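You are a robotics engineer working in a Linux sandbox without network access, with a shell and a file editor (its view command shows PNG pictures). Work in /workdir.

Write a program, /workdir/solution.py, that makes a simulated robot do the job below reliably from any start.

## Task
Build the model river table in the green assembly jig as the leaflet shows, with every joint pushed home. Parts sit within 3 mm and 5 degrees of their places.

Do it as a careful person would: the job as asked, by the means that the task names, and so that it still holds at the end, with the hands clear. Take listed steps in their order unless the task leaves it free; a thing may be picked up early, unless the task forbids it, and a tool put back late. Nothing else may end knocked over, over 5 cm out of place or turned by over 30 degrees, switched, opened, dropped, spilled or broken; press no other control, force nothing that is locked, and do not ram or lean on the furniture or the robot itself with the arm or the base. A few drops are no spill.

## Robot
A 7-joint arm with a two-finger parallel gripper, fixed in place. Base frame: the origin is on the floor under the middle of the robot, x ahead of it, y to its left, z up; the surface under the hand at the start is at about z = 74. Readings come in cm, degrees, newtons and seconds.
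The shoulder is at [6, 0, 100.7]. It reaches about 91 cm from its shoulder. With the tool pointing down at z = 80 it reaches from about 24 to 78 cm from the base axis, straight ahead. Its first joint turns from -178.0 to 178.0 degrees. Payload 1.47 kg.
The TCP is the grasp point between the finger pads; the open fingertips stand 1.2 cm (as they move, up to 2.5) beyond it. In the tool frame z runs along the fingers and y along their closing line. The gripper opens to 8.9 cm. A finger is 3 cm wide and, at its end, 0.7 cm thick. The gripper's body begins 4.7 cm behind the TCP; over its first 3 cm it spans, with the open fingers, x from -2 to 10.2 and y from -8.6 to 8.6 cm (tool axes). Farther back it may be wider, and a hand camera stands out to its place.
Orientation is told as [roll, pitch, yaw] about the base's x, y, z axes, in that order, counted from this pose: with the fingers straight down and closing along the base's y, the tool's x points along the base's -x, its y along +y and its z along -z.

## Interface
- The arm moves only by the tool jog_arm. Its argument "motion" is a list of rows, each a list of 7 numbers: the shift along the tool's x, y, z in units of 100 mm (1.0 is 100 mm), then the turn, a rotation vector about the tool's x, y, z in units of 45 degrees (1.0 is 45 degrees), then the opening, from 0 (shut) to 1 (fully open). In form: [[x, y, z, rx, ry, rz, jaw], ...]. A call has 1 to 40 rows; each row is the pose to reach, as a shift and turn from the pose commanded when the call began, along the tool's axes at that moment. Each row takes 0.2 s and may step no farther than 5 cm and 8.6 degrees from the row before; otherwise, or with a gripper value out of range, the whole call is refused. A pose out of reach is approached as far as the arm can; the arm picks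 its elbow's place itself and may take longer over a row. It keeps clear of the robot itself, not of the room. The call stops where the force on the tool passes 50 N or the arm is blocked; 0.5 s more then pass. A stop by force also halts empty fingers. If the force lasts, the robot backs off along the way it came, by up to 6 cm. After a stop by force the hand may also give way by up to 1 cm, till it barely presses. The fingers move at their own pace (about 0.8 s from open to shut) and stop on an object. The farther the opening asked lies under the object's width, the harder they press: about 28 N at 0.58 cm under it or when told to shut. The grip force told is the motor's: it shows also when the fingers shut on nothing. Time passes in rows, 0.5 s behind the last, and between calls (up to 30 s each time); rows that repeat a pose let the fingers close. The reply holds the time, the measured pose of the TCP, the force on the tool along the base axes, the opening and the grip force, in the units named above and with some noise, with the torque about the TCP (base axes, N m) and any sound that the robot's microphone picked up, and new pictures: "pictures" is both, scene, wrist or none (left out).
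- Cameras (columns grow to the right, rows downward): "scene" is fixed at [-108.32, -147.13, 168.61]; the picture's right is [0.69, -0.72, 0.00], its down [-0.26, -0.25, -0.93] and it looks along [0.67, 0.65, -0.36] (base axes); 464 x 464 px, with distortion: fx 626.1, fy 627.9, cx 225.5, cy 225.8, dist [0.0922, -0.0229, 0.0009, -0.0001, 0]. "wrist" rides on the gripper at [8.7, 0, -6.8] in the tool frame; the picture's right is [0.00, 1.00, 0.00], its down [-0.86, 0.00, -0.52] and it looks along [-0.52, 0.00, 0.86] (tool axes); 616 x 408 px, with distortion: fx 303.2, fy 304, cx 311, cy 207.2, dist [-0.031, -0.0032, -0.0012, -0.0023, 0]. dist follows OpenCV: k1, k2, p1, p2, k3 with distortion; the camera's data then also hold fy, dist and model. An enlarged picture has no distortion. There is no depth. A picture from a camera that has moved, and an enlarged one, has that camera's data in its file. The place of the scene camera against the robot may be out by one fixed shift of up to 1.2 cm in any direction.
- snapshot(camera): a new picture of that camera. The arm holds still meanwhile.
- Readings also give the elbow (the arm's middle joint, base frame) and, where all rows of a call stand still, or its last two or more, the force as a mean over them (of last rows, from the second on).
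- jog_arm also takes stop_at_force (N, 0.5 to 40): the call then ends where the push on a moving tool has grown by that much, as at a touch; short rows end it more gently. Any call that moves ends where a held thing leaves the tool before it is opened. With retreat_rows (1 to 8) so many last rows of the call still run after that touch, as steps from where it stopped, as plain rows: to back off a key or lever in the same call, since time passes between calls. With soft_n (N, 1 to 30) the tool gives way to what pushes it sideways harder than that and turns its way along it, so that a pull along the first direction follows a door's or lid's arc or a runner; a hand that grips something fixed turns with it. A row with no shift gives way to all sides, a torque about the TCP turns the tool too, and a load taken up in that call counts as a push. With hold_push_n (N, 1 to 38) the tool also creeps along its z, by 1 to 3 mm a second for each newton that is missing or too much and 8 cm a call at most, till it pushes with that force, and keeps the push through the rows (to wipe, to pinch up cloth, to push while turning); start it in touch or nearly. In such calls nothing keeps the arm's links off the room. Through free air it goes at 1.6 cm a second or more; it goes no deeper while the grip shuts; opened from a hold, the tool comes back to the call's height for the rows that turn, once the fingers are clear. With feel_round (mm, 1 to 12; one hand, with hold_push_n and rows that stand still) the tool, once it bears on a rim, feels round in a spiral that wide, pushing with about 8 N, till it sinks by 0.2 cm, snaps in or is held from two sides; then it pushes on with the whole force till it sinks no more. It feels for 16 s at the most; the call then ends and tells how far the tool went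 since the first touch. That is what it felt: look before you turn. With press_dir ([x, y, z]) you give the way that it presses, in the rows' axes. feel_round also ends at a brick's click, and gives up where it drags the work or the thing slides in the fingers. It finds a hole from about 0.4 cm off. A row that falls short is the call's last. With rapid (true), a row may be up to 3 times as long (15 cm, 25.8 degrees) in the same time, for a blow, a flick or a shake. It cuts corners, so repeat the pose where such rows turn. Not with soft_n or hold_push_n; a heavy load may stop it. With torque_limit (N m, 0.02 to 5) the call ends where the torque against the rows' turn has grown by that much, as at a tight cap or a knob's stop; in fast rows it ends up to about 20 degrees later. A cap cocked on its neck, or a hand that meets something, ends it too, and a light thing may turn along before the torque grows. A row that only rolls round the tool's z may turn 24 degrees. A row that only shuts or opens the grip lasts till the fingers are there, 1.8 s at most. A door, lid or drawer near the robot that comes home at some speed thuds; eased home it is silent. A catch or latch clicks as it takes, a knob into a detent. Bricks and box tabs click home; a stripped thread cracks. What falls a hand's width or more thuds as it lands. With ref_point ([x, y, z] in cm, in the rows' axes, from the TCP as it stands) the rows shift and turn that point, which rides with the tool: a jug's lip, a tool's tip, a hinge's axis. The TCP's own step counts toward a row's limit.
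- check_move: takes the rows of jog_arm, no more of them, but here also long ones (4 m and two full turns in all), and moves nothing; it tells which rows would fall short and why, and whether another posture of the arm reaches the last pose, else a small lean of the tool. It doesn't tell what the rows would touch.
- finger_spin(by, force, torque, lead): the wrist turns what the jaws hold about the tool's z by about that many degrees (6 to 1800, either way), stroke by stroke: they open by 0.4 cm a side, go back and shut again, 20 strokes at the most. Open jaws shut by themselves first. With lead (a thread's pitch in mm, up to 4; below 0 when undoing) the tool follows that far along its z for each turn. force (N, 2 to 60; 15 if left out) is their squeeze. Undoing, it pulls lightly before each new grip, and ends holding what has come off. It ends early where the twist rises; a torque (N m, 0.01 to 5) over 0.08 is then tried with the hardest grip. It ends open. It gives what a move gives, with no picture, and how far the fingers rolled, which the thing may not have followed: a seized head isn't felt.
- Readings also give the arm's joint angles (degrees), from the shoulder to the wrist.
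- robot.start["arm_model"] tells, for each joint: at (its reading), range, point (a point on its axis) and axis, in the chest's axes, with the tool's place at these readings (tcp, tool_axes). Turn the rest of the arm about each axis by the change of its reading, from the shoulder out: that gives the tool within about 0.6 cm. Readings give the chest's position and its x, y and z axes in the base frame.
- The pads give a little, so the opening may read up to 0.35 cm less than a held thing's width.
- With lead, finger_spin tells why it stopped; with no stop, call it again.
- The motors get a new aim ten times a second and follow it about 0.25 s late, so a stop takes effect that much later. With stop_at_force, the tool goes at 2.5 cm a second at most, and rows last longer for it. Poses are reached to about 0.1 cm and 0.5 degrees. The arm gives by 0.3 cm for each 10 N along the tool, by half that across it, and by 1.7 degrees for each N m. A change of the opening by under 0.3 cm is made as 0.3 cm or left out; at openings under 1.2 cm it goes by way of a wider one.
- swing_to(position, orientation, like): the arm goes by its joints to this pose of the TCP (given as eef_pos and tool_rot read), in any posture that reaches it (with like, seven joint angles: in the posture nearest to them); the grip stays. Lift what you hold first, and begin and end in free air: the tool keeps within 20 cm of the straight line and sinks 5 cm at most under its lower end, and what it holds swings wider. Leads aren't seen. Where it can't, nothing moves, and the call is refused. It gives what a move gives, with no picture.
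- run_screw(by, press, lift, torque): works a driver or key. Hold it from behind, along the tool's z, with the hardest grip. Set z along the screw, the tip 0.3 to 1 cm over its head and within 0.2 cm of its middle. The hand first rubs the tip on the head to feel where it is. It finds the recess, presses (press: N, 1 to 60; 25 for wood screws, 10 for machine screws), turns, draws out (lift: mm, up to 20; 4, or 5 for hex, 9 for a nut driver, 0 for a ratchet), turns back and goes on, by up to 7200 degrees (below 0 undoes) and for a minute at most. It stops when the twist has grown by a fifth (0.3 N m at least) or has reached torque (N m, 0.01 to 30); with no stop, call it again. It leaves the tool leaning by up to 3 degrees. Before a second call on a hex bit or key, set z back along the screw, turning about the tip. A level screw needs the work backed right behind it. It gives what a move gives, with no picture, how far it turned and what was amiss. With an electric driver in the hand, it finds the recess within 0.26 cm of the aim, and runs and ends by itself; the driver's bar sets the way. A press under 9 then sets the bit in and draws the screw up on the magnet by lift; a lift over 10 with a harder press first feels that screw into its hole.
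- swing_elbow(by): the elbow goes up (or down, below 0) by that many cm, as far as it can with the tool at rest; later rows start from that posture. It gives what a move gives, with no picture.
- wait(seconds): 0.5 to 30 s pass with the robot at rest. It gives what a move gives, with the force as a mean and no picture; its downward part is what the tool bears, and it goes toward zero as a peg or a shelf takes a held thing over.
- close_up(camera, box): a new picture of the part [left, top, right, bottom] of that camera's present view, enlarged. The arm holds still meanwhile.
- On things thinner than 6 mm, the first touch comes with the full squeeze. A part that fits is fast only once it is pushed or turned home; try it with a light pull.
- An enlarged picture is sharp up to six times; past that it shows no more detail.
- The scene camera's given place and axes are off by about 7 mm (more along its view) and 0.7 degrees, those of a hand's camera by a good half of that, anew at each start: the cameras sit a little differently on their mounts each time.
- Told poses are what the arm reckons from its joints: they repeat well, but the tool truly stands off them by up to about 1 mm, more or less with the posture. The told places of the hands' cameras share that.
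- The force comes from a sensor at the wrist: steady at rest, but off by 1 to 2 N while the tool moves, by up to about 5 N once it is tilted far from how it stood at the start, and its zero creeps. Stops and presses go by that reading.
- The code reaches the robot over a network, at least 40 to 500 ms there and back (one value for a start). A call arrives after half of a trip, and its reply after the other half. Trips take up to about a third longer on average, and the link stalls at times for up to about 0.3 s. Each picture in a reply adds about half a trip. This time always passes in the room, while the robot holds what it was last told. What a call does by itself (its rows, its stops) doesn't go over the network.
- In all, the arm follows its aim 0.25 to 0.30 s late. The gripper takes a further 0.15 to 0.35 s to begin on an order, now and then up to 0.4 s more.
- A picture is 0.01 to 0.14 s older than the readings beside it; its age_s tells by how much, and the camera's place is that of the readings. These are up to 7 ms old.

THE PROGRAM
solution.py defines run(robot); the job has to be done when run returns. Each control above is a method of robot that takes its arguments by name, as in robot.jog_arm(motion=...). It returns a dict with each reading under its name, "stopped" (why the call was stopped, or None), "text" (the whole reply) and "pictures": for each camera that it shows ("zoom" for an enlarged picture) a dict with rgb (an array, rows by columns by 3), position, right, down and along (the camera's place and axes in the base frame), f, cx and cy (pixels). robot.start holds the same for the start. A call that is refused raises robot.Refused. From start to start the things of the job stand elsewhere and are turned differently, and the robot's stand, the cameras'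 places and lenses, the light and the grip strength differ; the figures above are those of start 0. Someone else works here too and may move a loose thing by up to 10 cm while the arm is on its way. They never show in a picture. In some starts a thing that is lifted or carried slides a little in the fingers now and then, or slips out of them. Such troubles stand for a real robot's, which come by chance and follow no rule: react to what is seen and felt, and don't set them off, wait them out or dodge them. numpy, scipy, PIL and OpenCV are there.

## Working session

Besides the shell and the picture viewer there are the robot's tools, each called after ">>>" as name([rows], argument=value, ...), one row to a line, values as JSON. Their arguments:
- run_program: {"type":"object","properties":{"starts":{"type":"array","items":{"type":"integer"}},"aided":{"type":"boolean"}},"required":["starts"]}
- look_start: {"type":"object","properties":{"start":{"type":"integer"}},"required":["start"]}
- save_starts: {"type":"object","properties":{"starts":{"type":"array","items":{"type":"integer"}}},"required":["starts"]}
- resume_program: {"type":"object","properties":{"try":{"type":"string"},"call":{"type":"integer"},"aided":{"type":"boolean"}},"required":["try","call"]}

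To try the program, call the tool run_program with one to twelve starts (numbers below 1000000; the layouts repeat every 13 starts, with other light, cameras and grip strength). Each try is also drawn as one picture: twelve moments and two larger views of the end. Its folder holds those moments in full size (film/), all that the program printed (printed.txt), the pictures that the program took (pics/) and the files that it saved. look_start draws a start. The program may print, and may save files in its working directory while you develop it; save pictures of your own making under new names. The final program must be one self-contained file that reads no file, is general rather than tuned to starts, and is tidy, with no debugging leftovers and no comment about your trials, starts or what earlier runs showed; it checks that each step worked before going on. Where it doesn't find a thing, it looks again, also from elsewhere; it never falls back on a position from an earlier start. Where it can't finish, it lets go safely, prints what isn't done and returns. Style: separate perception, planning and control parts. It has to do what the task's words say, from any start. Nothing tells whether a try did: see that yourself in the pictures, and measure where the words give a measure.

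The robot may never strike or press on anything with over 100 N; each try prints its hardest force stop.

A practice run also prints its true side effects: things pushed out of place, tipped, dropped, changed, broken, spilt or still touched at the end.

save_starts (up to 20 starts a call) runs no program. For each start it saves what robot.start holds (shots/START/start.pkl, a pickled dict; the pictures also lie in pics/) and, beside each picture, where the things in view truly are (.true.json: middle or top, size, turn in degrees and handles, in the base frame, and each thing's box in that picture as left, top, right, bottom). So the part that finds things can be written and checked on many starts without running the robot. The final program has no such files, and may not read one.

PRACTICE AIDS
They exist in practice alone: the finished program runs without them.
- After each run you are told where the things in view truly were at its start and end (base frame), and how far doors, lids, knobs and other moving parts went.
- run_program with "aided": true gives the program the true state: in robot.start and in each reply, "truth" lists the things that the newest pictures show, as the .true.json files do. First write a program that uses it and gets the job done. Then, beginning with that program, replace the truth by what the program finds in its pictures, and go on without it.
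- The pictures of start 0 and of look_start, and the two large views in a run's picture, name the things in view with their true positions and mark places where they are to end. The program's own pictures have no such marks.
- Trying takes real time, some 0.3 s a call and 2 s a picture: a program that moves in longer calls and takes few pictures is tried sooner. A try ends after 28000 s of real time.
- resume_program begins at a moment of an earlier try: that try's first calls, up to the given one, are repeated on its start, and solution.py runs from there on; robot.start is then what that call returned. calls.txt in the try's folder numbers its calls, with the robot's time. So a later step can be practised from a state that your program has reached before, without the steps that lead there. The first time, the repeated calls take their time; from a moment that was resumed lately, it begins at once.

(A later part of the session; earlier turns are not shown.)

```bash
cd /workdir; cat src/20_vision.py src/25_detect.py src/30_locate.py
```

```text
# ======================================================================================
# Perception
# ======================================================================================

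class Shot:
    """One picture of the hand camera. `told` is its reported pose, `mount_error` the correction."""

    def __init__(self, picture, mount_error, gap):
        u, _, vt = np.linalg.svd(np.c_[picture["right"], picture["down"], picture["along"]])
        self.told = make_pose(picture["position"], u @ vt)
        self.pose = self.told @ mount_error
        self.tool = self.told @ invert(CAMERA_MOUNT)
        self.rgb = np.asarray(picture["rgb"])
        self.focal = np.array([picture["f"], picture.get("fy", picture["f"])], float)
        self.middle = np.array([picture["cx"], picture["cy"]], float)
        self.distortion = picture.get("dist")
        self.fingers = finger_boxes(gap).grown(0.08).at(self.tool)
        self._blurred = {}

    @property
    def eye(self):
        return self.pose[:3, 3]

    def project(self, points):
        """Pixel coordinates and depths of points."""
        local = (points - self.eye) @ self.pose[:3, :3]
        depth = np.maximum(local[..., 2], 1e-3)
        x, y = np.clip(local[..., 0] / depth, -1.6, 1.6), np.clip(local[..., 1] / depth, -1.6, 1.6)
        if self.distortion is not None:
            k1, k2, p1, p2, k3 = self.distortion
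            r2 = x * x + y * y
            gain = 1 + r2 * (k1 + r2 * (k2 + r2 * k3))
            x, y = (x * gain + 2 * p1 * x * y + p2 * (r2 + 2 * x * x),
                    y * gain + p1 * (r2 + 2 * y * y) + 2 * p2 * x * y)
        return np.stack([x, y], axis=-1) * self.focal + self.middle, depth

    def covers(self, pixels, border=3):
        height, width = self.rgb.shape[:2]
        return ((pixels > border) & (pixels < [width - 1 - border, height - 1 - border])).all(-1)

    def sees(self, points):
        seen = self.covers(self.project(points)[0])
        seen[seen] = ~self.fingers.hide(self.eye, points[seen])
        return seen

    def log_image(self, blur):
        blur = round(blur * 2) / 2
        if blur not in self._blurred:
            self._blurred[blur] = cv2.GaussianBlur(np.log(self.rgb.astype(np.float32) + 25), (0, 0), blur)
        return self._blurred[blur]

    def colours(self):
        """Log of red over green, of blue over green, and of green."""
        logs = np.log(cv2.GaussianBlur(self.rgb.astype(np.float32), (0, 0), 0.8) + 4)
        return np.dstack([logs[..., 0] - logs[..., 1], logs[..., 2] - logs[..., 1], logs[..., 1]])


def sample(image, pixels):
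    """Bilinear values of an image at an array of pixel coordinates."""
    grid = pixels.reshape(len(pixels), -1, 2).astype(np.float32)
    values = cv2.remap(image, grid, None, cv2.INTER_LINEAR, borderMode=cv2.BORDER_REPLICATE)
    return values.reshape(pixels.shape[:-1] + image.shape[2:])


class EdgeMatches(NamedTuple):
    """For each model edge point, the nearest steps in the picture across that edge."""
    points: np.ndarray
    offsets: np.ndarray         # cm, at the point's distance
    strengths: np.ndarray       # 0 to 1
    slopes: np.ndarray          # change of the offset with the six numbers of the pose
    pixel: np.ndarray           # cm per pixel


def match_edges(shape, pose, about, shot, visible, reach):
    points, tangents = shape.points[visible], shape.tangents[visible]
    pixels, depth = shot.project(carry(pose, points))
    ahead = shot.project(carry(pose, points + 0.01 * tangents))[0] - pixels
    pixel = depth / shot.focal[0]
    along = unit(ahead)
    across = along[:, ::-1] * [1, -1]
    step = np.maximum(0.7, reach / pixel / 16)
    image = shot.log_image(max(1.0, 0.8 * np.median(step)))
    grid = (pixels[:, None, None] + step[:, None, None, None]
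            * (np.arange(-18, 19)[:, None, None] * across[:, None, None] + 1.5 * np.arange(-2, 3)[:, None] * along[:, None, None]))
    values = sample(image, grid)
    profile = values.mean(2)
    rise = np.linalg.norm(profile[:, 2:] - profile[:, :-2], axis=2)
    drift = np.linalg.norm(values[:, 1:-1, 4] - values[:, 1:-1, 0], axis=2) / 3
    before, here, after = rise[:, :-2], rise[:, 1:-1], rise[:, 2:]
    contrast = np.maximum(here - 1.5 * drift[:, 1:-1] - 0.012, 0)
    strength = contrast / (contrast + 0.05) * (here >= before) * (here > after) * shot.covers(grid[:, 2:-2, 2], 1)
    place = np.arange(-16, 17) + np.clip(0.5 * (after - before) / (2 * here - before - after + 1e-9), -0.5, 0.5)
    best = np.argsort(-strength, axis=1)[:, :5]
    slopes = np.empty((len(points), 6))
    for k, nudge in enumerate(np.eye(6) * 0.01):
        moved = shot.project(carry(pose @ about @ pose_of(nudge) @ invert(about), points))[0]
        slopes[:, k] = ((moved - pixels) * across).sum(1) * pixel / 0.01
    usable = np.linalg.norm(ahead, axis=1) * pixel > 0.003
    offsets = np.take_along_axis(place, best, 1) * (step * pixel)[:, None]
    return EdgeMatches(points[usable], offsets[usable], np.take_along_axis(strength, best, 1)[usable],
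                       slopes[usable], pixel[usable])


@dataclass
class Fit:
    pose: np.ndarray
    support: float = 0.0        # the share of the visible edges that the pictures show
    weakest: float = 0.0        # the same for the edges that fix the pose's worst backed direction
    seen: float = 0.0           # cm of visible edge
    spread: np.ndarray = None   # standard deviations of the six numbers of the pose

    @property
    def sound(self):
        return self.support > 0.45 and self.weakest > 0.16


def visible_edges(shape, pose, shot, occluders):
    world = carry(pose, shape.points)
    visible = shot.sees(world)
    for other, other_pose in [(shape, pose)] + list(occluders):
        back = invert(other_pose)
        visible[visible] = ~other.hide(carry(back, shot.eye), carry(back, world[visible]))
    return visible


def align(matches, trust, prior, strayed, starts, widths):
    """The change of pose that lays most edge points on a step in the picture, and its certainty."""
    changes = np.array(starts)
    for width in widths:
        errors = matches.offsets - (changes @ matches.slopes.T)[..., None]
        likely = matches.strengths * np.exp(-0.5 * errors ** 2 / (width ** 2 + (0.6 * matches.pixel[:, None]) ** 2))
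        total = likely.sum(2) + 0.15
        normals = (matches.slopes.T * (trust * (1 - 0.15 / total))[:, None]) @ matches.slopes + prior
        pulls = (trust * (likely * errors).sum(2) / total) @ matches.slopes - (strayed + changes) @ prior
        changes = changes + np.linalg.solve(normals, pulls[..., None])[..., 0]
    merits = (np.log(total) @ (trust * (width ** 2 + (0.6 * matches.pixel) ** 2))
              - 0.5 * np.einsum("ki,ij,kj->k", strayed + changes, prior, strayed + changes))
    return changes[merits.argmax()], normals[merits.argmax()]


def fit_pose(shape, guess, shots, leeway, reach, occluders=(), about=None, start=None):
    """Lays the shape's edges on those of the pictures.

    `leeway` gives how far each of the six numbers of the pose may be off, in the frame `about`
    (by default at the shape's centre); `reach` how far an edge may lie from where the search starts.
    """
    about = shift(*shape.centre) if about is None else about
    pose, prior = guess if start is None else start, np.diag(1 / np.square(leeway))
    reaches = [reach]
    while reaches[-1] > 0.2:
        reaches.append(max(0.2, reaches[-1] / 2.5))
    for level in reaches + [0.08]:
        found = []
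        for shot in shots:
            visible = visible_edges(shape, pose, shot, occluders)
            if visible.sum() >= 8:
                found.append(match_edges(shape, pose, about, shot, visible, level))
        if not sum(len(matches.pixel) for matches in found):
            return Fit(guess, spread=np.array(leeway, float))
        matches = EdgeMatches(*(np.concatenate(column) for column in zip(*found)))
        strayed = twist_of(invert(guess @ about) @ pose @ about)
        trust = shape.spacing / (0.035 ** 2 + (0.6 * matches.pixel) ** 2)
        change, normal = align(matches, trust, prior, strayed, [np.zeros(6)], np.geomspace(0.6 * level, 0.15 * level, 12))
        if level == reaches[-1]:
            variances, directions = np.linalg.eigh(np.linalg.inv(matches.slopes.T @ matches.slopes / len(trust) / 0.04 ** 2 + prior))
            starts = change + RESTARTS @ (directions * np.sqrt(variances)).T
            change, normal = align(matches, trust, prior, strayed, starts, np.geomspace(0.03, 0.012, 8))
        pose = pose @ about @ pose_of(change) @ invert(about)
    close = np.abs(matches.offsets - (matches.slopes @ change)[:, None]) < np.maximum(0.03, 0.9 * matches.pixel[:, None])
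    shown = np.minimum((matches.strengths * close).max(1) / 0.4, 1)
    expected, confirmed = ((matches.slopes.T * (trust * weight)) @ matches.slopes + prior for weight in (1.0, shown))
    weakest = np.linalg.eigvals(np.linalg.solve(expected, confirmed)).real.min()
    return Fit(pose, shown.mean(), weakest, len(trust) * shape.spacing, np.sqrt(np.diag(np.linalg.inv(normal))))


RESTARTS = np.r_[np.zeros((1, 6)), 1.3 * np.eye(6), -1.3 * np.eye(6), 0.7 * np.random.default_rng(0).normal(size=(12, 6))]


# Each material's tint against the grey bench (log red/green, log blue/green), and its scatter.
TINTS = {"bench": (0.0, 0.0, 0.05), "green": (-0.10, -0.12, 0.045), "cherry": (0.39, -0.28, 0.09),
         "maple": (0.12, -0.18, 0.06), "oak": (0.15, -0.23, 0.06), "padauk": (0.66, -0.24, 0.14),
         "walnut": (0.25, -0.17, 0.075), "resin": (-0.42, 0.42, 0.33), "paper": (0.0, 0.0, 0.12)}


def bench_tint(shot):
    """The commonest nearly grey colour of a picture taken over the bench."""
    colours = shot.colours().reshape(-1, 3)
    tints = colours[(np.abs(colours[:, :2]) < 0.2).all(1) & (np.abs(colours[:, 2] - np.log(135)) < 0.3), :2]
    tint = np.median(tints, axis=0)
    for radius in (0.1, 0.05, 0.03):
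        tint = np.median(tints[np.linalg.norm(tints - tint, axis=1) < radius], axis=0)
    return tint


def likeness(shot, material, tint):
    """For each pixel, from 0 to 1, how much it looks like the material."""
    colours = shot.colours()
    *wanted, scatter = TINTS[material]
    score = np.exp(-(np.square(colours[..., :2] - tint - wanted).sum(2) / scatter ** 2) ** 2 / 8)
    if material == "paper":
        score = cv2.morphologyEx(score * np.clip((colours[..., 2] - np.log(120)) / 0.6, 0, 1), cv2.MORPH_CLOSE, np.ones((5, 5)))
    return score.astype(np.float32)


class PlanView:
    """Pictures laid onto level planes over a square of the bench."""
    CELL = 0.3

    def __init__(self, shots, tint, middle, half):
        self.shots, self.tint = shots, tint
        self.origin = np.asarray(middle[:2]) - half
        steps = np.arange(0, 2 * half, self.CELL)
        self.grid = np.stack(np.meshgrid(steps, steps), axis=-1) + self.origin

    def cells(self, points):
        return (points[..., :2] - self.origin) / self.CELL

    def layer(self, material, height):
        """The likeness to the material at this height, steep and near views counting most."""
        points = np.dstack([self.grid, np.full(self.grid.shape[:2], height)])
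        total, weights = np.zeros(points.shape[:2]), np.full(points.shape[:2], 1e-9)
        for shot in self.shots:
            coarse = points[::4, ::4]
            seen = shot.sees(coarse.reshape(-1, 3)).reshape(coarse.shape[:2])
            seen = np.kron(ndimage.binary_erosion(seen, border_value=1), np.ones((4, 4)))[:len(points), :len(points)]
            weight = seen * ((shot.eye[2] - height) / np.linalg.norm(points - shot.eye, axis=2)) ** 12
            total += weight * sample(likeness(shot, material, self.tint), shot.project(points)[0])
            weights += weight
        return (total / weights).astype(np.float32)

    @classmethod
    def outline(cls, pieces, half):
        """The pieces seen from above, in a square picture about their origin."""
        mask = np.zeros((2 * half + 1, 2 * half + 1), np.uint8)
        for piece in pieces:
            corners = np.round((piece[:, :2] / cls.CELL + half) * 16).astype(np.int32)
            cv2.fillConvexPoly(mask, cv2.convexHull(corners), 1, shift=4)
        return mask

    def matches(self, kind, rest, count):
        """The best places for a thing that lies in the pose `rest`, shifted and turned on the level."""
        shape = kind.shape
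        corners = carry(rest, shape.vertices)
        layer = self.layer(kind.material, min(corners[:, 2].max(), corners[:, 2].min() + 1.6))
        radius = np.linalg.norm(corners[:, :2], axis=1).max()
        half = int(radius / self.CELL) + 5
        best, best_angle = np.zeros_like(layer), np.zeros_like(layer)
        for angle in np.arange(0, 180 if kind.symmetric and rest[2, 2] > 0.9 else 360, min(10, 50 / radius)):
            inside = self.outline([carry(turn(z=angle) @ rest, piece) for piece in shape.pieces], half)
            ring = cv2.dilate(inside, np.ones((7, 7))) - cv2.dilate(inside, np.ones((3, 3)))
            score = cv2.filter2D(layer, -1, inside / inside.sum() - ring / ring.sum(), borderType=cv2.BORDER_CONSTANT)
            best_angle[score > best] = angle
            best = np.maximum(best, score)
        found = []
        while len(found) < count and best.max() > 0.25:
            row, column = np.unravel_index(best.argmax(), best.shape)
            found.append((best.max(), shift(*self.grid[row, column]) @ turn(z=best_angle[row, column]) @ rest))
            cv2.circle(best, (int(column), int(row)), int(max(2.0, 0.25 * radius) / self.CELL), 0, -1)
        return found


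def nearest_shots(shots, point, count):
    seeing = [shot for shot in shots if shot.sees(point[None])[0]]
    return sorted(seeing, key=lambda shot: np.linalg.norm(shot.eye - point))[:count]


ON_BENCH = (1.0, 1.0, 0.08, 0.1, 0.1, 6.0)      # leeway of a thing that lies flat


@dataclass(eq=False)
class Thing:
    kind: Kind
    pose: np.ndarray
    step: "Step" = None         # once it is fitted: its step of the leaflet,
    seat: np.ndarray = None     # and the pose that the leaflet gives it
    lost: bool = False          # it has left the pose and has to be looked for

    @property
    def boxes(self):
        return self.kind.shape.boxes.at(self.pose)

    @property
    def middle(self):
        return carry(self.pose, self.kind.shape.centre)


def occluding(things):
    return [(thing.kind.shape, thing.pose) for thing in things]


def identify(plan, wanted, known, leeway=ON_BENCH):
    """Finds up to the wanted number of each kind on the bench, apart from the known things."""
    candidates = []
    for kind, count in wanted.items():
        rest = shift(z=BENCH - kind.shape.vertices[:, 2].min())
        for score, pose in plan.matches(kind, rest, 3 * count + 6 * (kind.material == "cherry")):
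            if not overlaps(Thing(kind, pose), known):
                fit = fit_pose(kind.shape, pose, nearest_shots(plan.shots, pose[:3, 3], 2), leeway, 0.9)
                candidates.append((score * fit.support, Thing(kind, fit.pose)))
    found = []
    for merit, thing in sorted(candidates, key=lambda candidate: -candidate[0]):
        missing = wanted[thing.kind] - sum(other.kind is thing.kind for other in found)
        if merit > 0.22 and missing and not overlaps(thing, found):
            found.append(thing)
    return found


def overlaps(thing, others):
    return any(thing.boxes.gap_to(other.boxes) < -0.7 for other in others)


def find_leaflet(plan, jig):
    """The leaflet stands behind the jig; its lower edge is where white paper meets the bench."""
    layer = plan.layer("paper", BENCH)
    half, best = int(26 / plan.CELL), (0.0, None)
    behind = carry(invert(jig), np.dstack([plan.grid, np.zeros(layer.shape)]))
    allowed = (behind[..., 1] > 6) & (behind[..., 1] < 35) & (np.abs(behind[..., 0]) < 30)
    for angle in heading(jig[:3, 0]) + np.arange(-30, 31, 2):
        def patch(*corners):
            mask = plan.outline([carry(turn(z=angle), box_corners(*corners))], half)
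            return mask / mask.sum()
        kernel = (patch((-21, 0, 0), (21, 1.5, 0)) - 0.8 * patch((-21, -2, 0), (21, -0.3, 0))
                  - 0.1 * (patch((-24, 0, 0), (-21.5, 1.5, 0)) + patch((21.5, 0, 0), (24, 1.5, 0))))
        score = cv2.filter2D(layer, -1, kernel) * allowed
        cell = np.unravel_index(score.argmax(), score.shape)
        if score[cell] > best[0]:
            best = (score[cell], shift(*plan.grid[cell], BENCH) @ turn(z=angle))
    return Thing(LEAFLET, best[1]) if best[0] > 0.2 else None


def find_clutter(plan, things):
    """Small boxes over whatever is neither bare bench nor one of the things."""
    grid = plan.grid[::4, ::4]
    points = np.c_[grid.reshape(-1, 2), np.full(grid[..., 0].size, BENCH)]
    known = Boxes.joined(thing.boxes for thing in things).grown(1.0)
    bare, looks = np.zeros(len(points)), np.zeros(len(points))
    for shot in plan.shots:
        seen = shot.sees(points)
        seen[seen] = ~known.hide(shot.eye, points[seen])
        bare[seen] += sample(likeness(shot, "bench", plan.tint), shot.project(points[seen])[0])
        looks[seen] += 1
    odd = ndimage.binary_opening((bare < 0.3 * looks).reshape(grid.shape[:2]), np.ones((2, 2)))
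    return Boxes.spanning([[point - (0.6, 0.6, 0), point + (0.6, 0.6, 2)] for point in points[odd.ravel()]])


HOLDER_SLOTS = [(LEG, -7.5, 90), (LEG, -2.5, 90), (WEDGE, 2.8, 0), (WEDGE, 7.2, 0)]


def holder_contents(shots, holder, tint):
    """The legs and wedges that stand in the slotted block; the red wedges tell its two ends apart."""
    def redness(pose):
        tops = carry(pose, [(x, 0, z) for kind, x, _ in HOLDER_SLOTS if kind is WEDGE for z in (3.0, 4.0, 5.0)])
        return sum(sample(likeness(shot, "padauk", tint), shot.project(tops)[0][None]).sum()
                   for shot in nearest_shots(shots, holder.middle, 3))
    holder.pose = max(holder.pose, holder.pose @ turn(z=180), key=redness)
    return [Thing(kind, holder.pose @ shift(x, 0, 0.8) @ turn(z=angle)) for kind, x, angle in HOLDER_SLOTS]


def screw_cross(shot, expected, tint):
    """The pixel at the middle of the cross in the screw head near the expected point, or None."""
    pixel, depth = shot.project(expected)
    radius = 0.35 * shot.focal[0] / depth
    colours = shot.colours()
    metal = ndimage.binary_fill_holes(colours[..., 0] - tint[0] > -0.05)
    labels, _ = ndimage.label(ndimage.binary_opening(metal, iterations=max(1, int(0.15 * radius))))
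    areas = np.bincount(labels.ravel()) / (np.pi * radius ** 2)
    heads = [labels == label for label in np.nonzero((areas > 0.4) & (areas < 1.8))[0] if label]
    heads = [head for head in heads if np.linalg.norm(ndimage.center_of_mass(head)[::-1] - pixel) < 4 * radius]
    if len(heads) != 1:
        return None
    brush = cv2.getStructuringElement(cv2.MORPH_ELLIPSE, (int(0.6 * radius) | 1,) * 2)
    grooves = cv2.morphologyEx(colours[..., 2], cv2.MORPH_BLACKHAT, brush)
    grooves *= ndimage.binary_erosion(heads[0], iterations=max(1, int(0.15 * radius)))
    if grooves.max() < 0.3:
        return None
    return np.array(ndimage.center_of_mass(np.clip((grooves / grooves.max() - 0.3) / 0.3, 0, 1))[::-1])


def calibrate(sightings, jig):
    """The error of the camera's mount and the jig's pose, from (shot, screw, pixel) sightings."""
    def misses(unknowns):
        mount_error, screws = pose_of(unknowns[:6]), carry(jig @ pose_of(unknowns[6:]), JIG_SCREWS)
        errors = []
        for shot, screw, pixel in sightings:
            local = carry(invert(shot.told @ mount_error), screws[screw])
            errors.append(local[:2] - local[2] * (pixel - shot.middle) / shot.focal)
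        return np.array(errors)
    leeway = np.array([0.5, 0.5, 0.5, 0.7, 0.7, 0.7, 2, 2, 0.3, 0.2, 0.2, 5])
    unknowns = np.zeros(12)
    for scale in (0.1, 0.015):
        unknowns = least_squares(lambda x: np.r_[misses(x).ravel(), 0.01 * x / leeway], unknowns, loss="cauchy", f_scale=scale).x
    return pose_of(unknowns[:6]), jig @ pose_of(unknowns[6:]), np.linalg.norm(misses(unknowns), axis=1)
```

```bash
cd /workdir; cat src/40_kinematics.py src/45_plan.py
```

```text
# ======================================================================================
# Planning
# ======================================================================================

class Kinematics:
    """The arm's joints, with the elbow kept straight above the line to the hand."""
    STRAIGHTEST_ELBOW = 36

    def __init__(self, start):
        model = start["arm_model"]
        chest = make_pose(start["chest position"], np.transpose(start["chest axes"]))
        self.reference, self.limits = np.array(model["at"]), np.array(model["range"])
        self.points, self.axes = carry(chest, model["point"]), unit(np.array(model["axis"]) @ chest[:3, :3].T)
        self.tool = chest @ make_pose(model["tcp"], np.transpose(model["tool_axes"]))
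        self.shoulder = self.points[1]
        self.wrist = carry(invert(self.tool), self.points[5])
        self.stretch = np.linalg.norm(np.diff(self.points[[1, 3, 5]], axis=0), axis=1).sum()

    def forward(self, joints):
        """The tool's pose, and a point on and the direction of each joint's axis."""
        rotation, offset, points, axes = np.eye(3), np.zeros(3), [], []
        for point, axis, angle in zip(self.points, self.axes, np.radians(joints - self.reference)):
            points.append(rotation @ point + offset)
            axes.append(rotation @ axis)
            rotation = rotation @ cv2.Rodrigues(axis * angle)[0]
            offset = points[-1] - rotation @ point
        return make_pose(offset, rotation) @ self.tool, np.array(points), np.array(axes)

    def polar(self, pose):
        """Distance from and direction about the shoulder's upright axis."""
        out = pose[:2, 3] - self.shoulder[:2]
        return np.linalg.norm(out), heading(out)

    def posture(self, pose):
        """Joint angles that reach the pose with room to spare at each joint, or None."""
        if np.linalg.norm(carry(pose, (0, 0, self.wrist[2])) - self.shoulder) > self.stretch + np.linalg.norm(self.wrist[:2]):
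            return None
        azimuth = self.polar(pose)[1]
        joints = np.array([azimuth, 10, 0, 100, 0, 70, wrap(azimuth + 90 - heading(-pose[:3, 1]))])
        for _ in range(40):
            reached, points, axes = self.forward(joints)
            error = np.r_[(pose[:3, 3] - reached[:3, 3]) / 30, cv2.Rodrigues(pose[:3, :3] @ reached[:3, :3].T)[0].ravel()]
            if np.linalg.norm(error) < 5e-4:
                joints[6] = wrap(joints[6])
                spare = np.array([5, 5, 5, 5, 5, 5, 15])
                inside = (joints > self.limits[:, 0] + spare) & (joints < self.limits[:, 1] - spare)
                return joints if inside.all() and joints[3] > self.STRAIGHTEST_ELBOW else None
            jacobian = np.r_[np.cross(axes, reached[:3, 3] - points).T / 30, axes.T]
            jacobian[:, 2] = 0
            step = jacobian.T @ np.linalg.solve(jacobian @ jacobian.T + 1e-4 * np.eye(6), error)
            joints = joints + np.degrees(step) * min(1, 0.4 / np.abs(step).max())
        return None

    def forearm(self, joints):
        _, points, axes = self.forward(joints)
        elbow, wrist = points[3], points[5]
        along = unit(wrist - elbow)
        side = unit(np.cross(along, np.cross(axes[3], along)))
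        return Boxes((elbow + wrist) / 2, np.c_[along, side, np.cross(along, side)],
                     (np.linalg.norm(wrist - elbow) / 2 + 5, 6.5, 6))


@dataclass(frozen=True, eq=False)
class Step:
    """One part's place in the jig's frame: x to the right, y away from the robot."""
    kind: Kind
    seat: np.ndarray
    support: Kind               # what it is joined to
    joints: list                # where, in its own frame
    entry: float                # the height over its seat at which it meets its support
    way: tuple = (0, 0, 1)      # the line along which it goes in, in the jig's frame
    overtravel: float = 0.2     # how far it is sent past its seat, to push it home


def leaflet_steps():
    def pair(kind, seat, support, joints, entry, way=(0, 0, 1), **rest):
        return [Step(kind, turn(z=half) @ seat, support, joints, entry, carry(turn(z=half), way), **rest) for half in (0, 180)]

    def across(height):
        return shift(TRESTLE, 0, height) @ turn(z=90)

    def ends(x, z=0.0):
        return [(-x, 0, z), (x, 0, z)]
    return (pair(FOOT, across(0.0), JIG, ends(6), 0.6)
            + [Step(RAIL, shift(z=0.5), FOOT, ends(TRESTLE, 0.7), 2.1)]
            + pair(LEG, across(1.25), FOOT, ends(2.1, 1.35), 1.35)
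            + [Step(STRETCHER, shift(z=5.55), LEG, ends(TRESTLE), 7.05)]
            + pair(WEDGE, shift(10.6, 0, 4.6) @ turn(y=3.85), STRETCHER, ends(0.7, 3.1), 3.15, (0.09, 0, 1), overtravel=0.1)
            + pair(BEARER, across(11.1), LEG, ends(2.1), 1.5)
            + pair(WALNUT, shift(0, DOWEL, 12.7), BEARER, ends(TRESTLE), 1.6, overtravel=0.05)
            + [Step(RIVER, shift(z=12.7), WALNUT, [(x, y, 0) for x in (-10, 10) for y in (-2.5, 2.5)], 1.6, overtravel=0.0)])


class World:
    """What is known of the things on the bench."""

    def __init__(self):
        self.steps = leaflet_steps()
        self.things = []
        self.jig = None
        self.room = Boxes.spanning([[(-200, -200, 0), (200, 200, BENCH)]])
        self.clutter = Boxes.spanning([])
        self.area = None        # the outline within which the bench is known to be

    def loose(self, kind):
        return [thing for thing in self.things if thing.kind is kind and thing.seat is None]

    def fitted(self):
        return [thing for step in self.steps for thing in self.things if thing.step is step]

    def open_steps(self):
        return [step for step in self.steps if all(thing.step is not step for thing in self.things)]

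    def others(self, *left_out):
        return [thing for thing in self.things if thing not in left_out and not thing.lost]

    def obstacles(self, *left_out):
        return Boxes.joined([self.room] + [thing.boxes.grown(1.0 * (thing.kind is LEAFLET)) for thing in self.others(*left_out)])

    def set_bounds(self):
        """The bench is there between the things; behind the last of them may be a wall."""
        corners = np.concatenate([thing.boxes.corners() for thing in self.others()])
        self.area = ConvexHull(corners[:, :2]).equations
        back = carry(invert(self.jig.pose), corners)[:, 1].max() + 2
        self.room = Boxes.joined([self.room, Boxes.spanning([[(-200, back, -1), (200, back + 50, 150)]]).at(self.jig.pose)])

    def on_bench(self, points):
        return (points[..., :2] @ self.area[:, :2].T + self.area[:, 2] < 0).all(-1)

    def seats(self, step):
        """The poses in which the step's part sits right."""
        return [self.jig.pose @ step.seat @ turn(z=half) for half in (0, 180)[:1 + step.kind.symmetric]]

    def supports(self, step):
        """For each joint of the step, the fitted thing that takes it."""
        fitted = [thing for thing in self.things if thing.kind is step.support and thing.seat is not None]
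        return [min(fitted, key=lambda thing: np.linalg.norm(thing.middle - point))
                for point in carry(self.jig.pose @ step.seat, step.joints)]

    def target(self, step, seat, height=0.0):
        """The pose this high over the seat, shifted and turned on the level to suit where the supports are."""
        lift = shift(*self.jig.pose[:3, :3] @ step.way * height)
        drawn = carry(lift @ self.jig.pose @ step.seat, step.joints)
        actual = np.array([carry(thing.pose @ invert(thing.seat), point) for thing, point in zip(self.supports(step), drawn)])
        a, b = (points[:, :2] - points[:, :2].mean(0) for points in (drawn, actual))
        angle = heading([(a * b).sum(), (a[:, 0] * b[:, 1] - a[:, 1] * b[:, 0]).sum()])
        return shift(*actual.mean(0)[:2]) @ turn(z=angle) @ shift(*-drawn.mean(0)[:2]) @ lift @ seat

    def way_in(self, step, seat, lowest):
        """The part's poses from over its joint down to the height `lowest`.

        The stretcher's shoulders go between the legs one after the other, so that they can spread them.
        """
        turns = [(step.entry + 1.0, 0, 0), (step.entry + 0.35, 0, 0)]
        if step.kind is STRETCHER:
            turns[1:] = [(6.2, -0.2, 2), (5.35, -0.2, 2), (5.35, 0.15, 2), (4.8, 0.15, 2), (4.3, 0, 0)]
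        return [self.target(step, seat, height) @ shift(x=along) @ turn(y=pitch) for height, along, pitch in turns + [(lowest, 0, 0)]]


def misfit(thing):
    """How far a fitted part is from its seat: at its middle, in height at its worst joint, and in angle."""
    joints = carry(thing.pose, thing.step.joints) - carry(thing.seat, thing.step.joints)
    return (np.linalg.norm(thing.middle - carry(thing.seat, thing.kind.shape.centre)), joints[:, 2].max(),
            difference(thing.seat, thing.pose)[1])


def is_home(thing):
    distance, height, angle = misfit(thing)
    return distance < 0.28 + 0.12 * (thing.kind is WEDGE) and height < 0.22 and angle < 4


class Grip(NamedTuple):
    cost: float
    tool: np.ndarray            # the tool's pose in the part's frame
    width: float


def pinch(x, y, tip, width, yaw, lean=0.0):
    """The tool's pose with the fingers about (x, y), their lowest corner at the height `tip`."""
    raised = tip + 1.55 * abs(np.sin(np.radians(lean)))
    return shift(x, y, raised) @ turn(z=yaw) @ turn(y=lean) @ FINGERS_DOWN @ shift(z=-fingertip(width))


def walnut_span(x):
    """The middle and the width of a walnut half between the fingers at x."""
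    width = 2.2 + DOWEL - 0.05 - RIVER_BANK(x + np.linspace(-1.5, 1.5, 7)).min()
    return 2.2 - width / 2, width


def grips(kind):
    """The ways to hold a part for fitting it, the best first. At yaw 0 the camera is towards -x."""
    found = []

    def add(places, tips, width, yaws, leans=(0,), y=0.0, cost=0):
        for (i, x), (j, tip), yaw, lean in itertools.product(enumerate(places), enumerate(tips), yaws, leans):
            along = x * np.sign(np.cos(np.radians(yaw))) if kind.symmetric else x
            found.append(Grip(cost + i + j + abs(lean) / 5, pinch(along, y, tip, width, yaw, lean), width))
    if kind is FOOT:
        add((0, -2, 2), (0.7, 1.1), 2.6, (0, 180))
    elif kind is RAIL:
        add((-3.5, -2, 0, 2, 3.5), (0.5, 1.05), 1.6, (0, 180))
    elif kind is LEG:
        add((0,), (9.98,), 5.6, (90, 270), (0, -8, 8, -14, 14))
    elif kind is STRETCHER:
        add((-2.5, 0, 2.5), (0.6, 1.05), 2.4, (0, 180))
    elif kind is WEDGE:
        add((-1.05, 1.05), (3.6,), 0.7, (0, 180), (0, -8, 8, -15, 15))
    elif kind is BEARER:
        add((0, -2, 2), (0.25, 0.6, 1.03), 2.6, (0, 180))
    elif kind is WALNUT:
        for x, cost in ((2.8, 0), (-6.0, 2)):
            middle, width = walnut_span(x)
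            add((x,), (0.25, 0.6, 1.03), width, (180, 0), y=middle, cost=cost)
    elif kind is RIVER:
        add((0,), (0.7, 1.03), 4.26, (11, 191))
    return sorted(found, key=lambda grip: grip.cost)


def release_height(step, tool, width):
    """How far over its seat a part has to be let go, because the fingers can't follow it."""
    return 1.75 - (tool[2, 3] - fingertip(width)) if step.kind is RIVER else 0.0


class Handle(NamedTuple):
    """A place between two opposite faces of a part; the frame's y runs across them."""
    frame: np.ndarray
    width: float
    height: float


def handles(kind):
    def bar(places, width, height):
        return [Handle(shift(x, 0, height / 2), width, height) for x in places]
    if kind is FOOT:
        return bar((0, -2.2, 2.2), 2.6, 2.6) + bar((-4.4, 4.4), 2.6, 2.2)
    if kind is RAIL:
        return bar((0, -3.5, 3.5, -6.5, 6.5), 1.6, 2.05)
    if kind is STRETCHER:
        return bar((0, -3.5, 3.5, -7, 7), 2.4, 2.2)
    if kind is BEARER:
        return bar((0, -2.5, 2.5, -5, 5), 2.6, 1.6)
    if kind is WALNUT:
        return [Handle(shift(x, walnut_span(x)[0], 0.8), walnut_span(x)[1], 1.6) for x in (2.8, -6, 6)]
    if kind is RIVER:
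        return [Handle(shift(z=0.8) @ turn(z=11), 4.26, 1.6)]
    return []


def clasps(thing):
    """Ways to take a part only to move it, however askew the hand has to come; the least askew first.

    Gives the grip and the part's pose once the fingers have turned it square to themselves.
    """
    found, middle = [], thing.middle
    for handle in handles(thing.kind):
        frame = thing.pose @ handle.frame
        across = frame[:3, 1]
        if abs(across[2]) > 0.6:
            continue
        level = turn(z=heading(across) - 90) @ turn(x=np.degrees(np.arcsin(across[2])))
        top = frame[2, 3] + abs(frame[2, 2]) * handle.height / 2 + abs(frame[2, 0]) * 0.8
        lever = np.linalg.norm((frame[:3, 3] - middle)[:2])
        for half, skew, roll, lean in itertools.product((0, 180), (0, -12, 12, -24, 24, -36, 36), (0, -8, 8, -16, 16),
                                                        (0, -12, 12, -22, 22, -32, 32, -42, 42)):
            attitude = turn(z=skew) @ level @ turn(z=half) @ turn(x=roll) @ turn(y=lean)
            corners = carry(attitude, [[(x, y * handle.width / 2, 0) for x in (-1.55, 1.55)] for y in (-1, 1)])
            contact = carry(attitude, (np.clip(lean / 20, -1, 1), 0, 0))
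            squared = shift(*frame[:3, 3]) @ turn(z=skew) @ shift(*-frame[:3, 3]) @ thing.pose
            for rank, depth in enumerate((1.9, 1.3, 1.0, 0.75)):
                tip = np.r_[(frame[:3, 3] - contact)[:2], top - depth - corners[..., 2].min(1).max()]
                tool = shift(*tip) @ attitude @ FINGERS_DOWN @ shift(z=-fingertip(handle.width))
                cost = abs(lean) / 15 + abs(skew) / 10 + abs(roll) / 5 + lever / 3 + rank
                found.append((Grip(cost, invert(thing.pose) @ tool, handle.width), squared))
    return sorted(found, key=lambda clasp: clasp[0].cost)


def view_pose(point, distance, yaw, pitch):
    """The tool's pose from which the camera has the point a little above the picture's middle."""
    attitude = turn(z=yaw) @ turn(y=pitch) @ FINGERS_DOWN
    seen = carry(attitude @ CAMERA_MOUNT, distance * unit(np.array([0, -0.08, 1])))
    return shift(*(point - seen)) @ attitude


def backed(tool, distance):
    return tool @ shift(z=-distance)


class Planner:
    """Checks poses and ways for reach and for room."""
    LOW_THINGS = Boxes.spanning([[(-200, -200, 0), (200, 200, BENCH + 2.5)]])

    def __init__(self, kinematics, world):
        self.kinematics, self.world = kinematics, world

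    def room(self, tool, gap, obstacles, load=None, joints=None):
        """The least gap between the obstacles and the arm with its load; below 0 if out of reach."""
        joints = self.kinematics.posture(tool) if joints is None else joints
        if joints is None:
            return -10.0
        carried = Boxes.joined([hand_boxes(gap)] + ([load] if load else []))
        return Boxes.joined([carried.at(tool), self.kinematics.forearm(joints)]).gap_to(obstacles)

    def opening(self, tool, width, obstacles, slacks):
        """The widest opening with which the hand can come down to the pose, or leave it; or None."""
        if self.room(tool, width, obstacles) < 0.08:
            return None
        for slack in slacks:
            gap = min(FULL_GAP, width + 2 * slack)
            if all(self.room(backed(tool, back), gap, obstacles) > 0.08 for back in (0, 1.5, 3)):
                return gap
        return None

    def raised(self, tool, height, inward=0.0):
        """The pose at that height, drawn towards the shoulder as far as asked or as the reach needs."""
        radius, azimuth = self.kinematics.polar(tool)
        for pull in np.r_[inward + np.array([0, 1, 2, 4, 7, 11, 16]), -2, -4]:
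            pose = turn(z=azimuth) @ shift(x=-min(pull, max(radius - 28, 0))) @ turn(z=-azimuth) @ tool
            pose[2, 3] = max(height, tool[2, 3])
            joints = self.kinematics.posture(pose)
            if joints is not None:
                return pose, joints
        return None

    def route(self, start, goal, gap, obstacles, load=None, step=3.0):
        """Poses up from the start and across as low as there is room for, and poses down to the goal."""
        def clear(poses, margin):
            return all(self.room(pose, gap, obstacles, load) >= margin for pose in poses)
        margins = [min(0.5, self.room(pose, gap, obstacles, load) - 0.1) for pose in (start, goal)]
        lowest, underneath = min(start[2, 3], goal[2, 3]), Boxes.joined([obstacles, self.LOW_THINGS])
        for rise, inward in itertools.product((0, 2, 4, 7, 10, 14, 19, 25, 32, 40), (0, 8, 18)):
            first, second = (self.raised(pose, lowest + rise, inward) for pose in (start, goal))
            if first is None or second is None:
                continue
            across = self.sweep(first[1], second[1], step)
            if (all(self.room(pose, gap, underneath, load, joints) >= 1.5 for pose, joints in across[::-1])
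                    and clear(between(start, first[0], 1.0), margins[0]) and clear(between(goal, second[0], 1.0), margins[1])):
                return (between(start, first[0], step) + [pose for pose, _ in across[1:-1]] + [second[0]],
                        between(second[0], goal, step))
        return None

    def sweep(self, first, second, step):
        """Poses and joints on the even way between two postures, no step longer than asked."""
        count = int(np.abs(second - first).max() / 7) + 2
        while True:
            postures = np.linspace(first, second, count)
            poses = [self.kinematics.forward(joints)[0] for joints in postures]
            longest = np.max([np.divide(difference(a, b), (step, 7.5)) for a, b in zip(poses, poses[1:])])
            if longest <= 1:
                return list(zip(poses, postures))
            count = int(count * longest) + 1

    def viewpoint(self, point, distance, pitch, facing):
        """A view pose with room, looking as nearly as can be along the heading `facing`; or None."""
        obstacles = self.world.obstacles()
        for farther, offset in itertools.product((1, 1.3), (0, 20, -20, 45, -45, 70, -70)):
            pose = view_pose(point, distance * farther, facing + offset, pitch)
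            if self.room(pose, FULL_GAP, obstacles) > 1.5:
                return pose
        return None

    def choose_grip(self, thing, step, pose=None):
        """A grip, its opening, and the seat, that leave room both where the part lies and where it goes."""
        obstacles, pose = self.world.obstacles(thing), thing.pose if pose is None else pose
        for grip in grips(thing.kind):
            tool = pose @ grip.tool
            opening = tool[2, 2] < -0.6 and self.opening(tool, grip.width, obstacles, (0.8, 0.5, 0.25))
            seats = [seat for seat in self.world.seats(step) if opening and self.can_fit(step, seat, grip, obstacles)]
            if seats:
                return grip, opening, min(seats, key=lambda seat: abs(self.kinematics.posture(seat @ grip.tool)[6]))
        return None

    def can_fit(self, step, seat, grip, obstacles):
        last = shift(z=release_height(step, grip.tool, grip.width)) @ seat @ grip.tool
        return (self.opening(last, grip.width, obstacles, (0.3,)) is not None
                and self.room(shift(z=step.entry + 1) @ seat @ grip.tool, grip.width, obstacles) > 0.08)

    def choose_clasp(self, thing):
        """A grip and its opening by which a part can be moved, and the part's pose in that grip."""
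        obstacles = self.world.obstacles(thing)
        neighbours = Boxes.joined(other.boxes for other in self.world.others(thing))
        for grip, squared in clasps(thing):
            tool = thing.pose @ grip.tool
            if finger_boxes(grip.width).at(tool).corners()[:, 2].min() < BENCH + 0.15:
                continue
            if self.room(tool, grip.width, obstacles) < 0.2:
                continue
            if thing.kind.shape.boxes.at(squared).gap_to(neighbours) < min(0.3, thing.boxes.gap_to(neighbours) - 0.01):
                continue
            free = [gap for gap in np.arange(grip.width, FULL_GAP, 0.2) if hand_boxes(gap).at(tool).gap_to(thing.boxes) > 0.05]
            opening = free and self.opening(tool, free[0], obstacles, (0.6, 0.3))
            if opening and self.room(backed(tool, 6), opening, obstacles) > 0.3:
                return grip, opening, squared
        return None

    def choose_spot(self, thing, lying, hold, width, step):
        """A free place for the held part, which is to lie as in the pose `lying`, where it can be taken for its step."""
        world, obstacles = self.world, self.world.obstacles(thing)
        around = Boxes.joined([world.clutter] + [other.boxes for other in world.others(thing)])
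        grid = np.array(list(itertools.product(np.arange(-60, 61, 2.5), repeat=2))) + self.kinematics.shoulder[:2]
        radii = np.linalg.norm(grid - self.kinematics.shoulder[:2], axis=1)
        grid = grid[world.on_bench(grid) & (radii > 30) & (radii < 64)]
        middle = carry(lying, thing.kind.shape.centre)[:2]
        grid = grid[np.argsort(np.linalg.norm(grid - middle, axis=1))]
        for margin, point, angle in itertools.product((3.0, 1.5), grid, (0, 30, -30, 60, -60, 90, -90, 135, -135, 180)):
            pose = shift(*point) @ turn(z=angle) @ shift(*-middle) @ lying
            boxes = thing.kind.shape.boxes.at(pose)
            if (world.on_bench(boxes.corners()).all() and boxes.gap_to(around, margin) >= margin
                    and self.opening(pose @ invert(hold), width, obstacles, (0.8,))
                    and self.choose_grip(thing, step, resting(thing.kind, pose))):
                return pose
        return None

    def choose_press(self, thing, point):
        """The pose in which the shut fingers touch a fitted part at this point of its top; or None."""
        obstacles, base = self.world.obstacles(thing), heading(thing.pose[:3, 0])
        for offset, lean, yaw in itertools.product((0, -0.6, 0.6, -1.2, 1.2, -1.7, 1.7), (0, -6, 6), (0, 180, 90, 270)):
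            tool = shift(*point) @ turn(z=base + yaw) @ pinch(offset, 0, 0, 0, 0, lean)
            if all(self.room(shift(z=height) @ tool, 0, obstacles) > 0.03 for height in (0.1, 1.5, 3, 5)):
                return tool
        return None


def resting(kind, pose):
    """The pose of a part that stands upright on the bench, at the place and heading of the given one."""
    return shift(*pose[:2, 3], BENCH) @ turn(z=heading(pose[:3, 0]))
```

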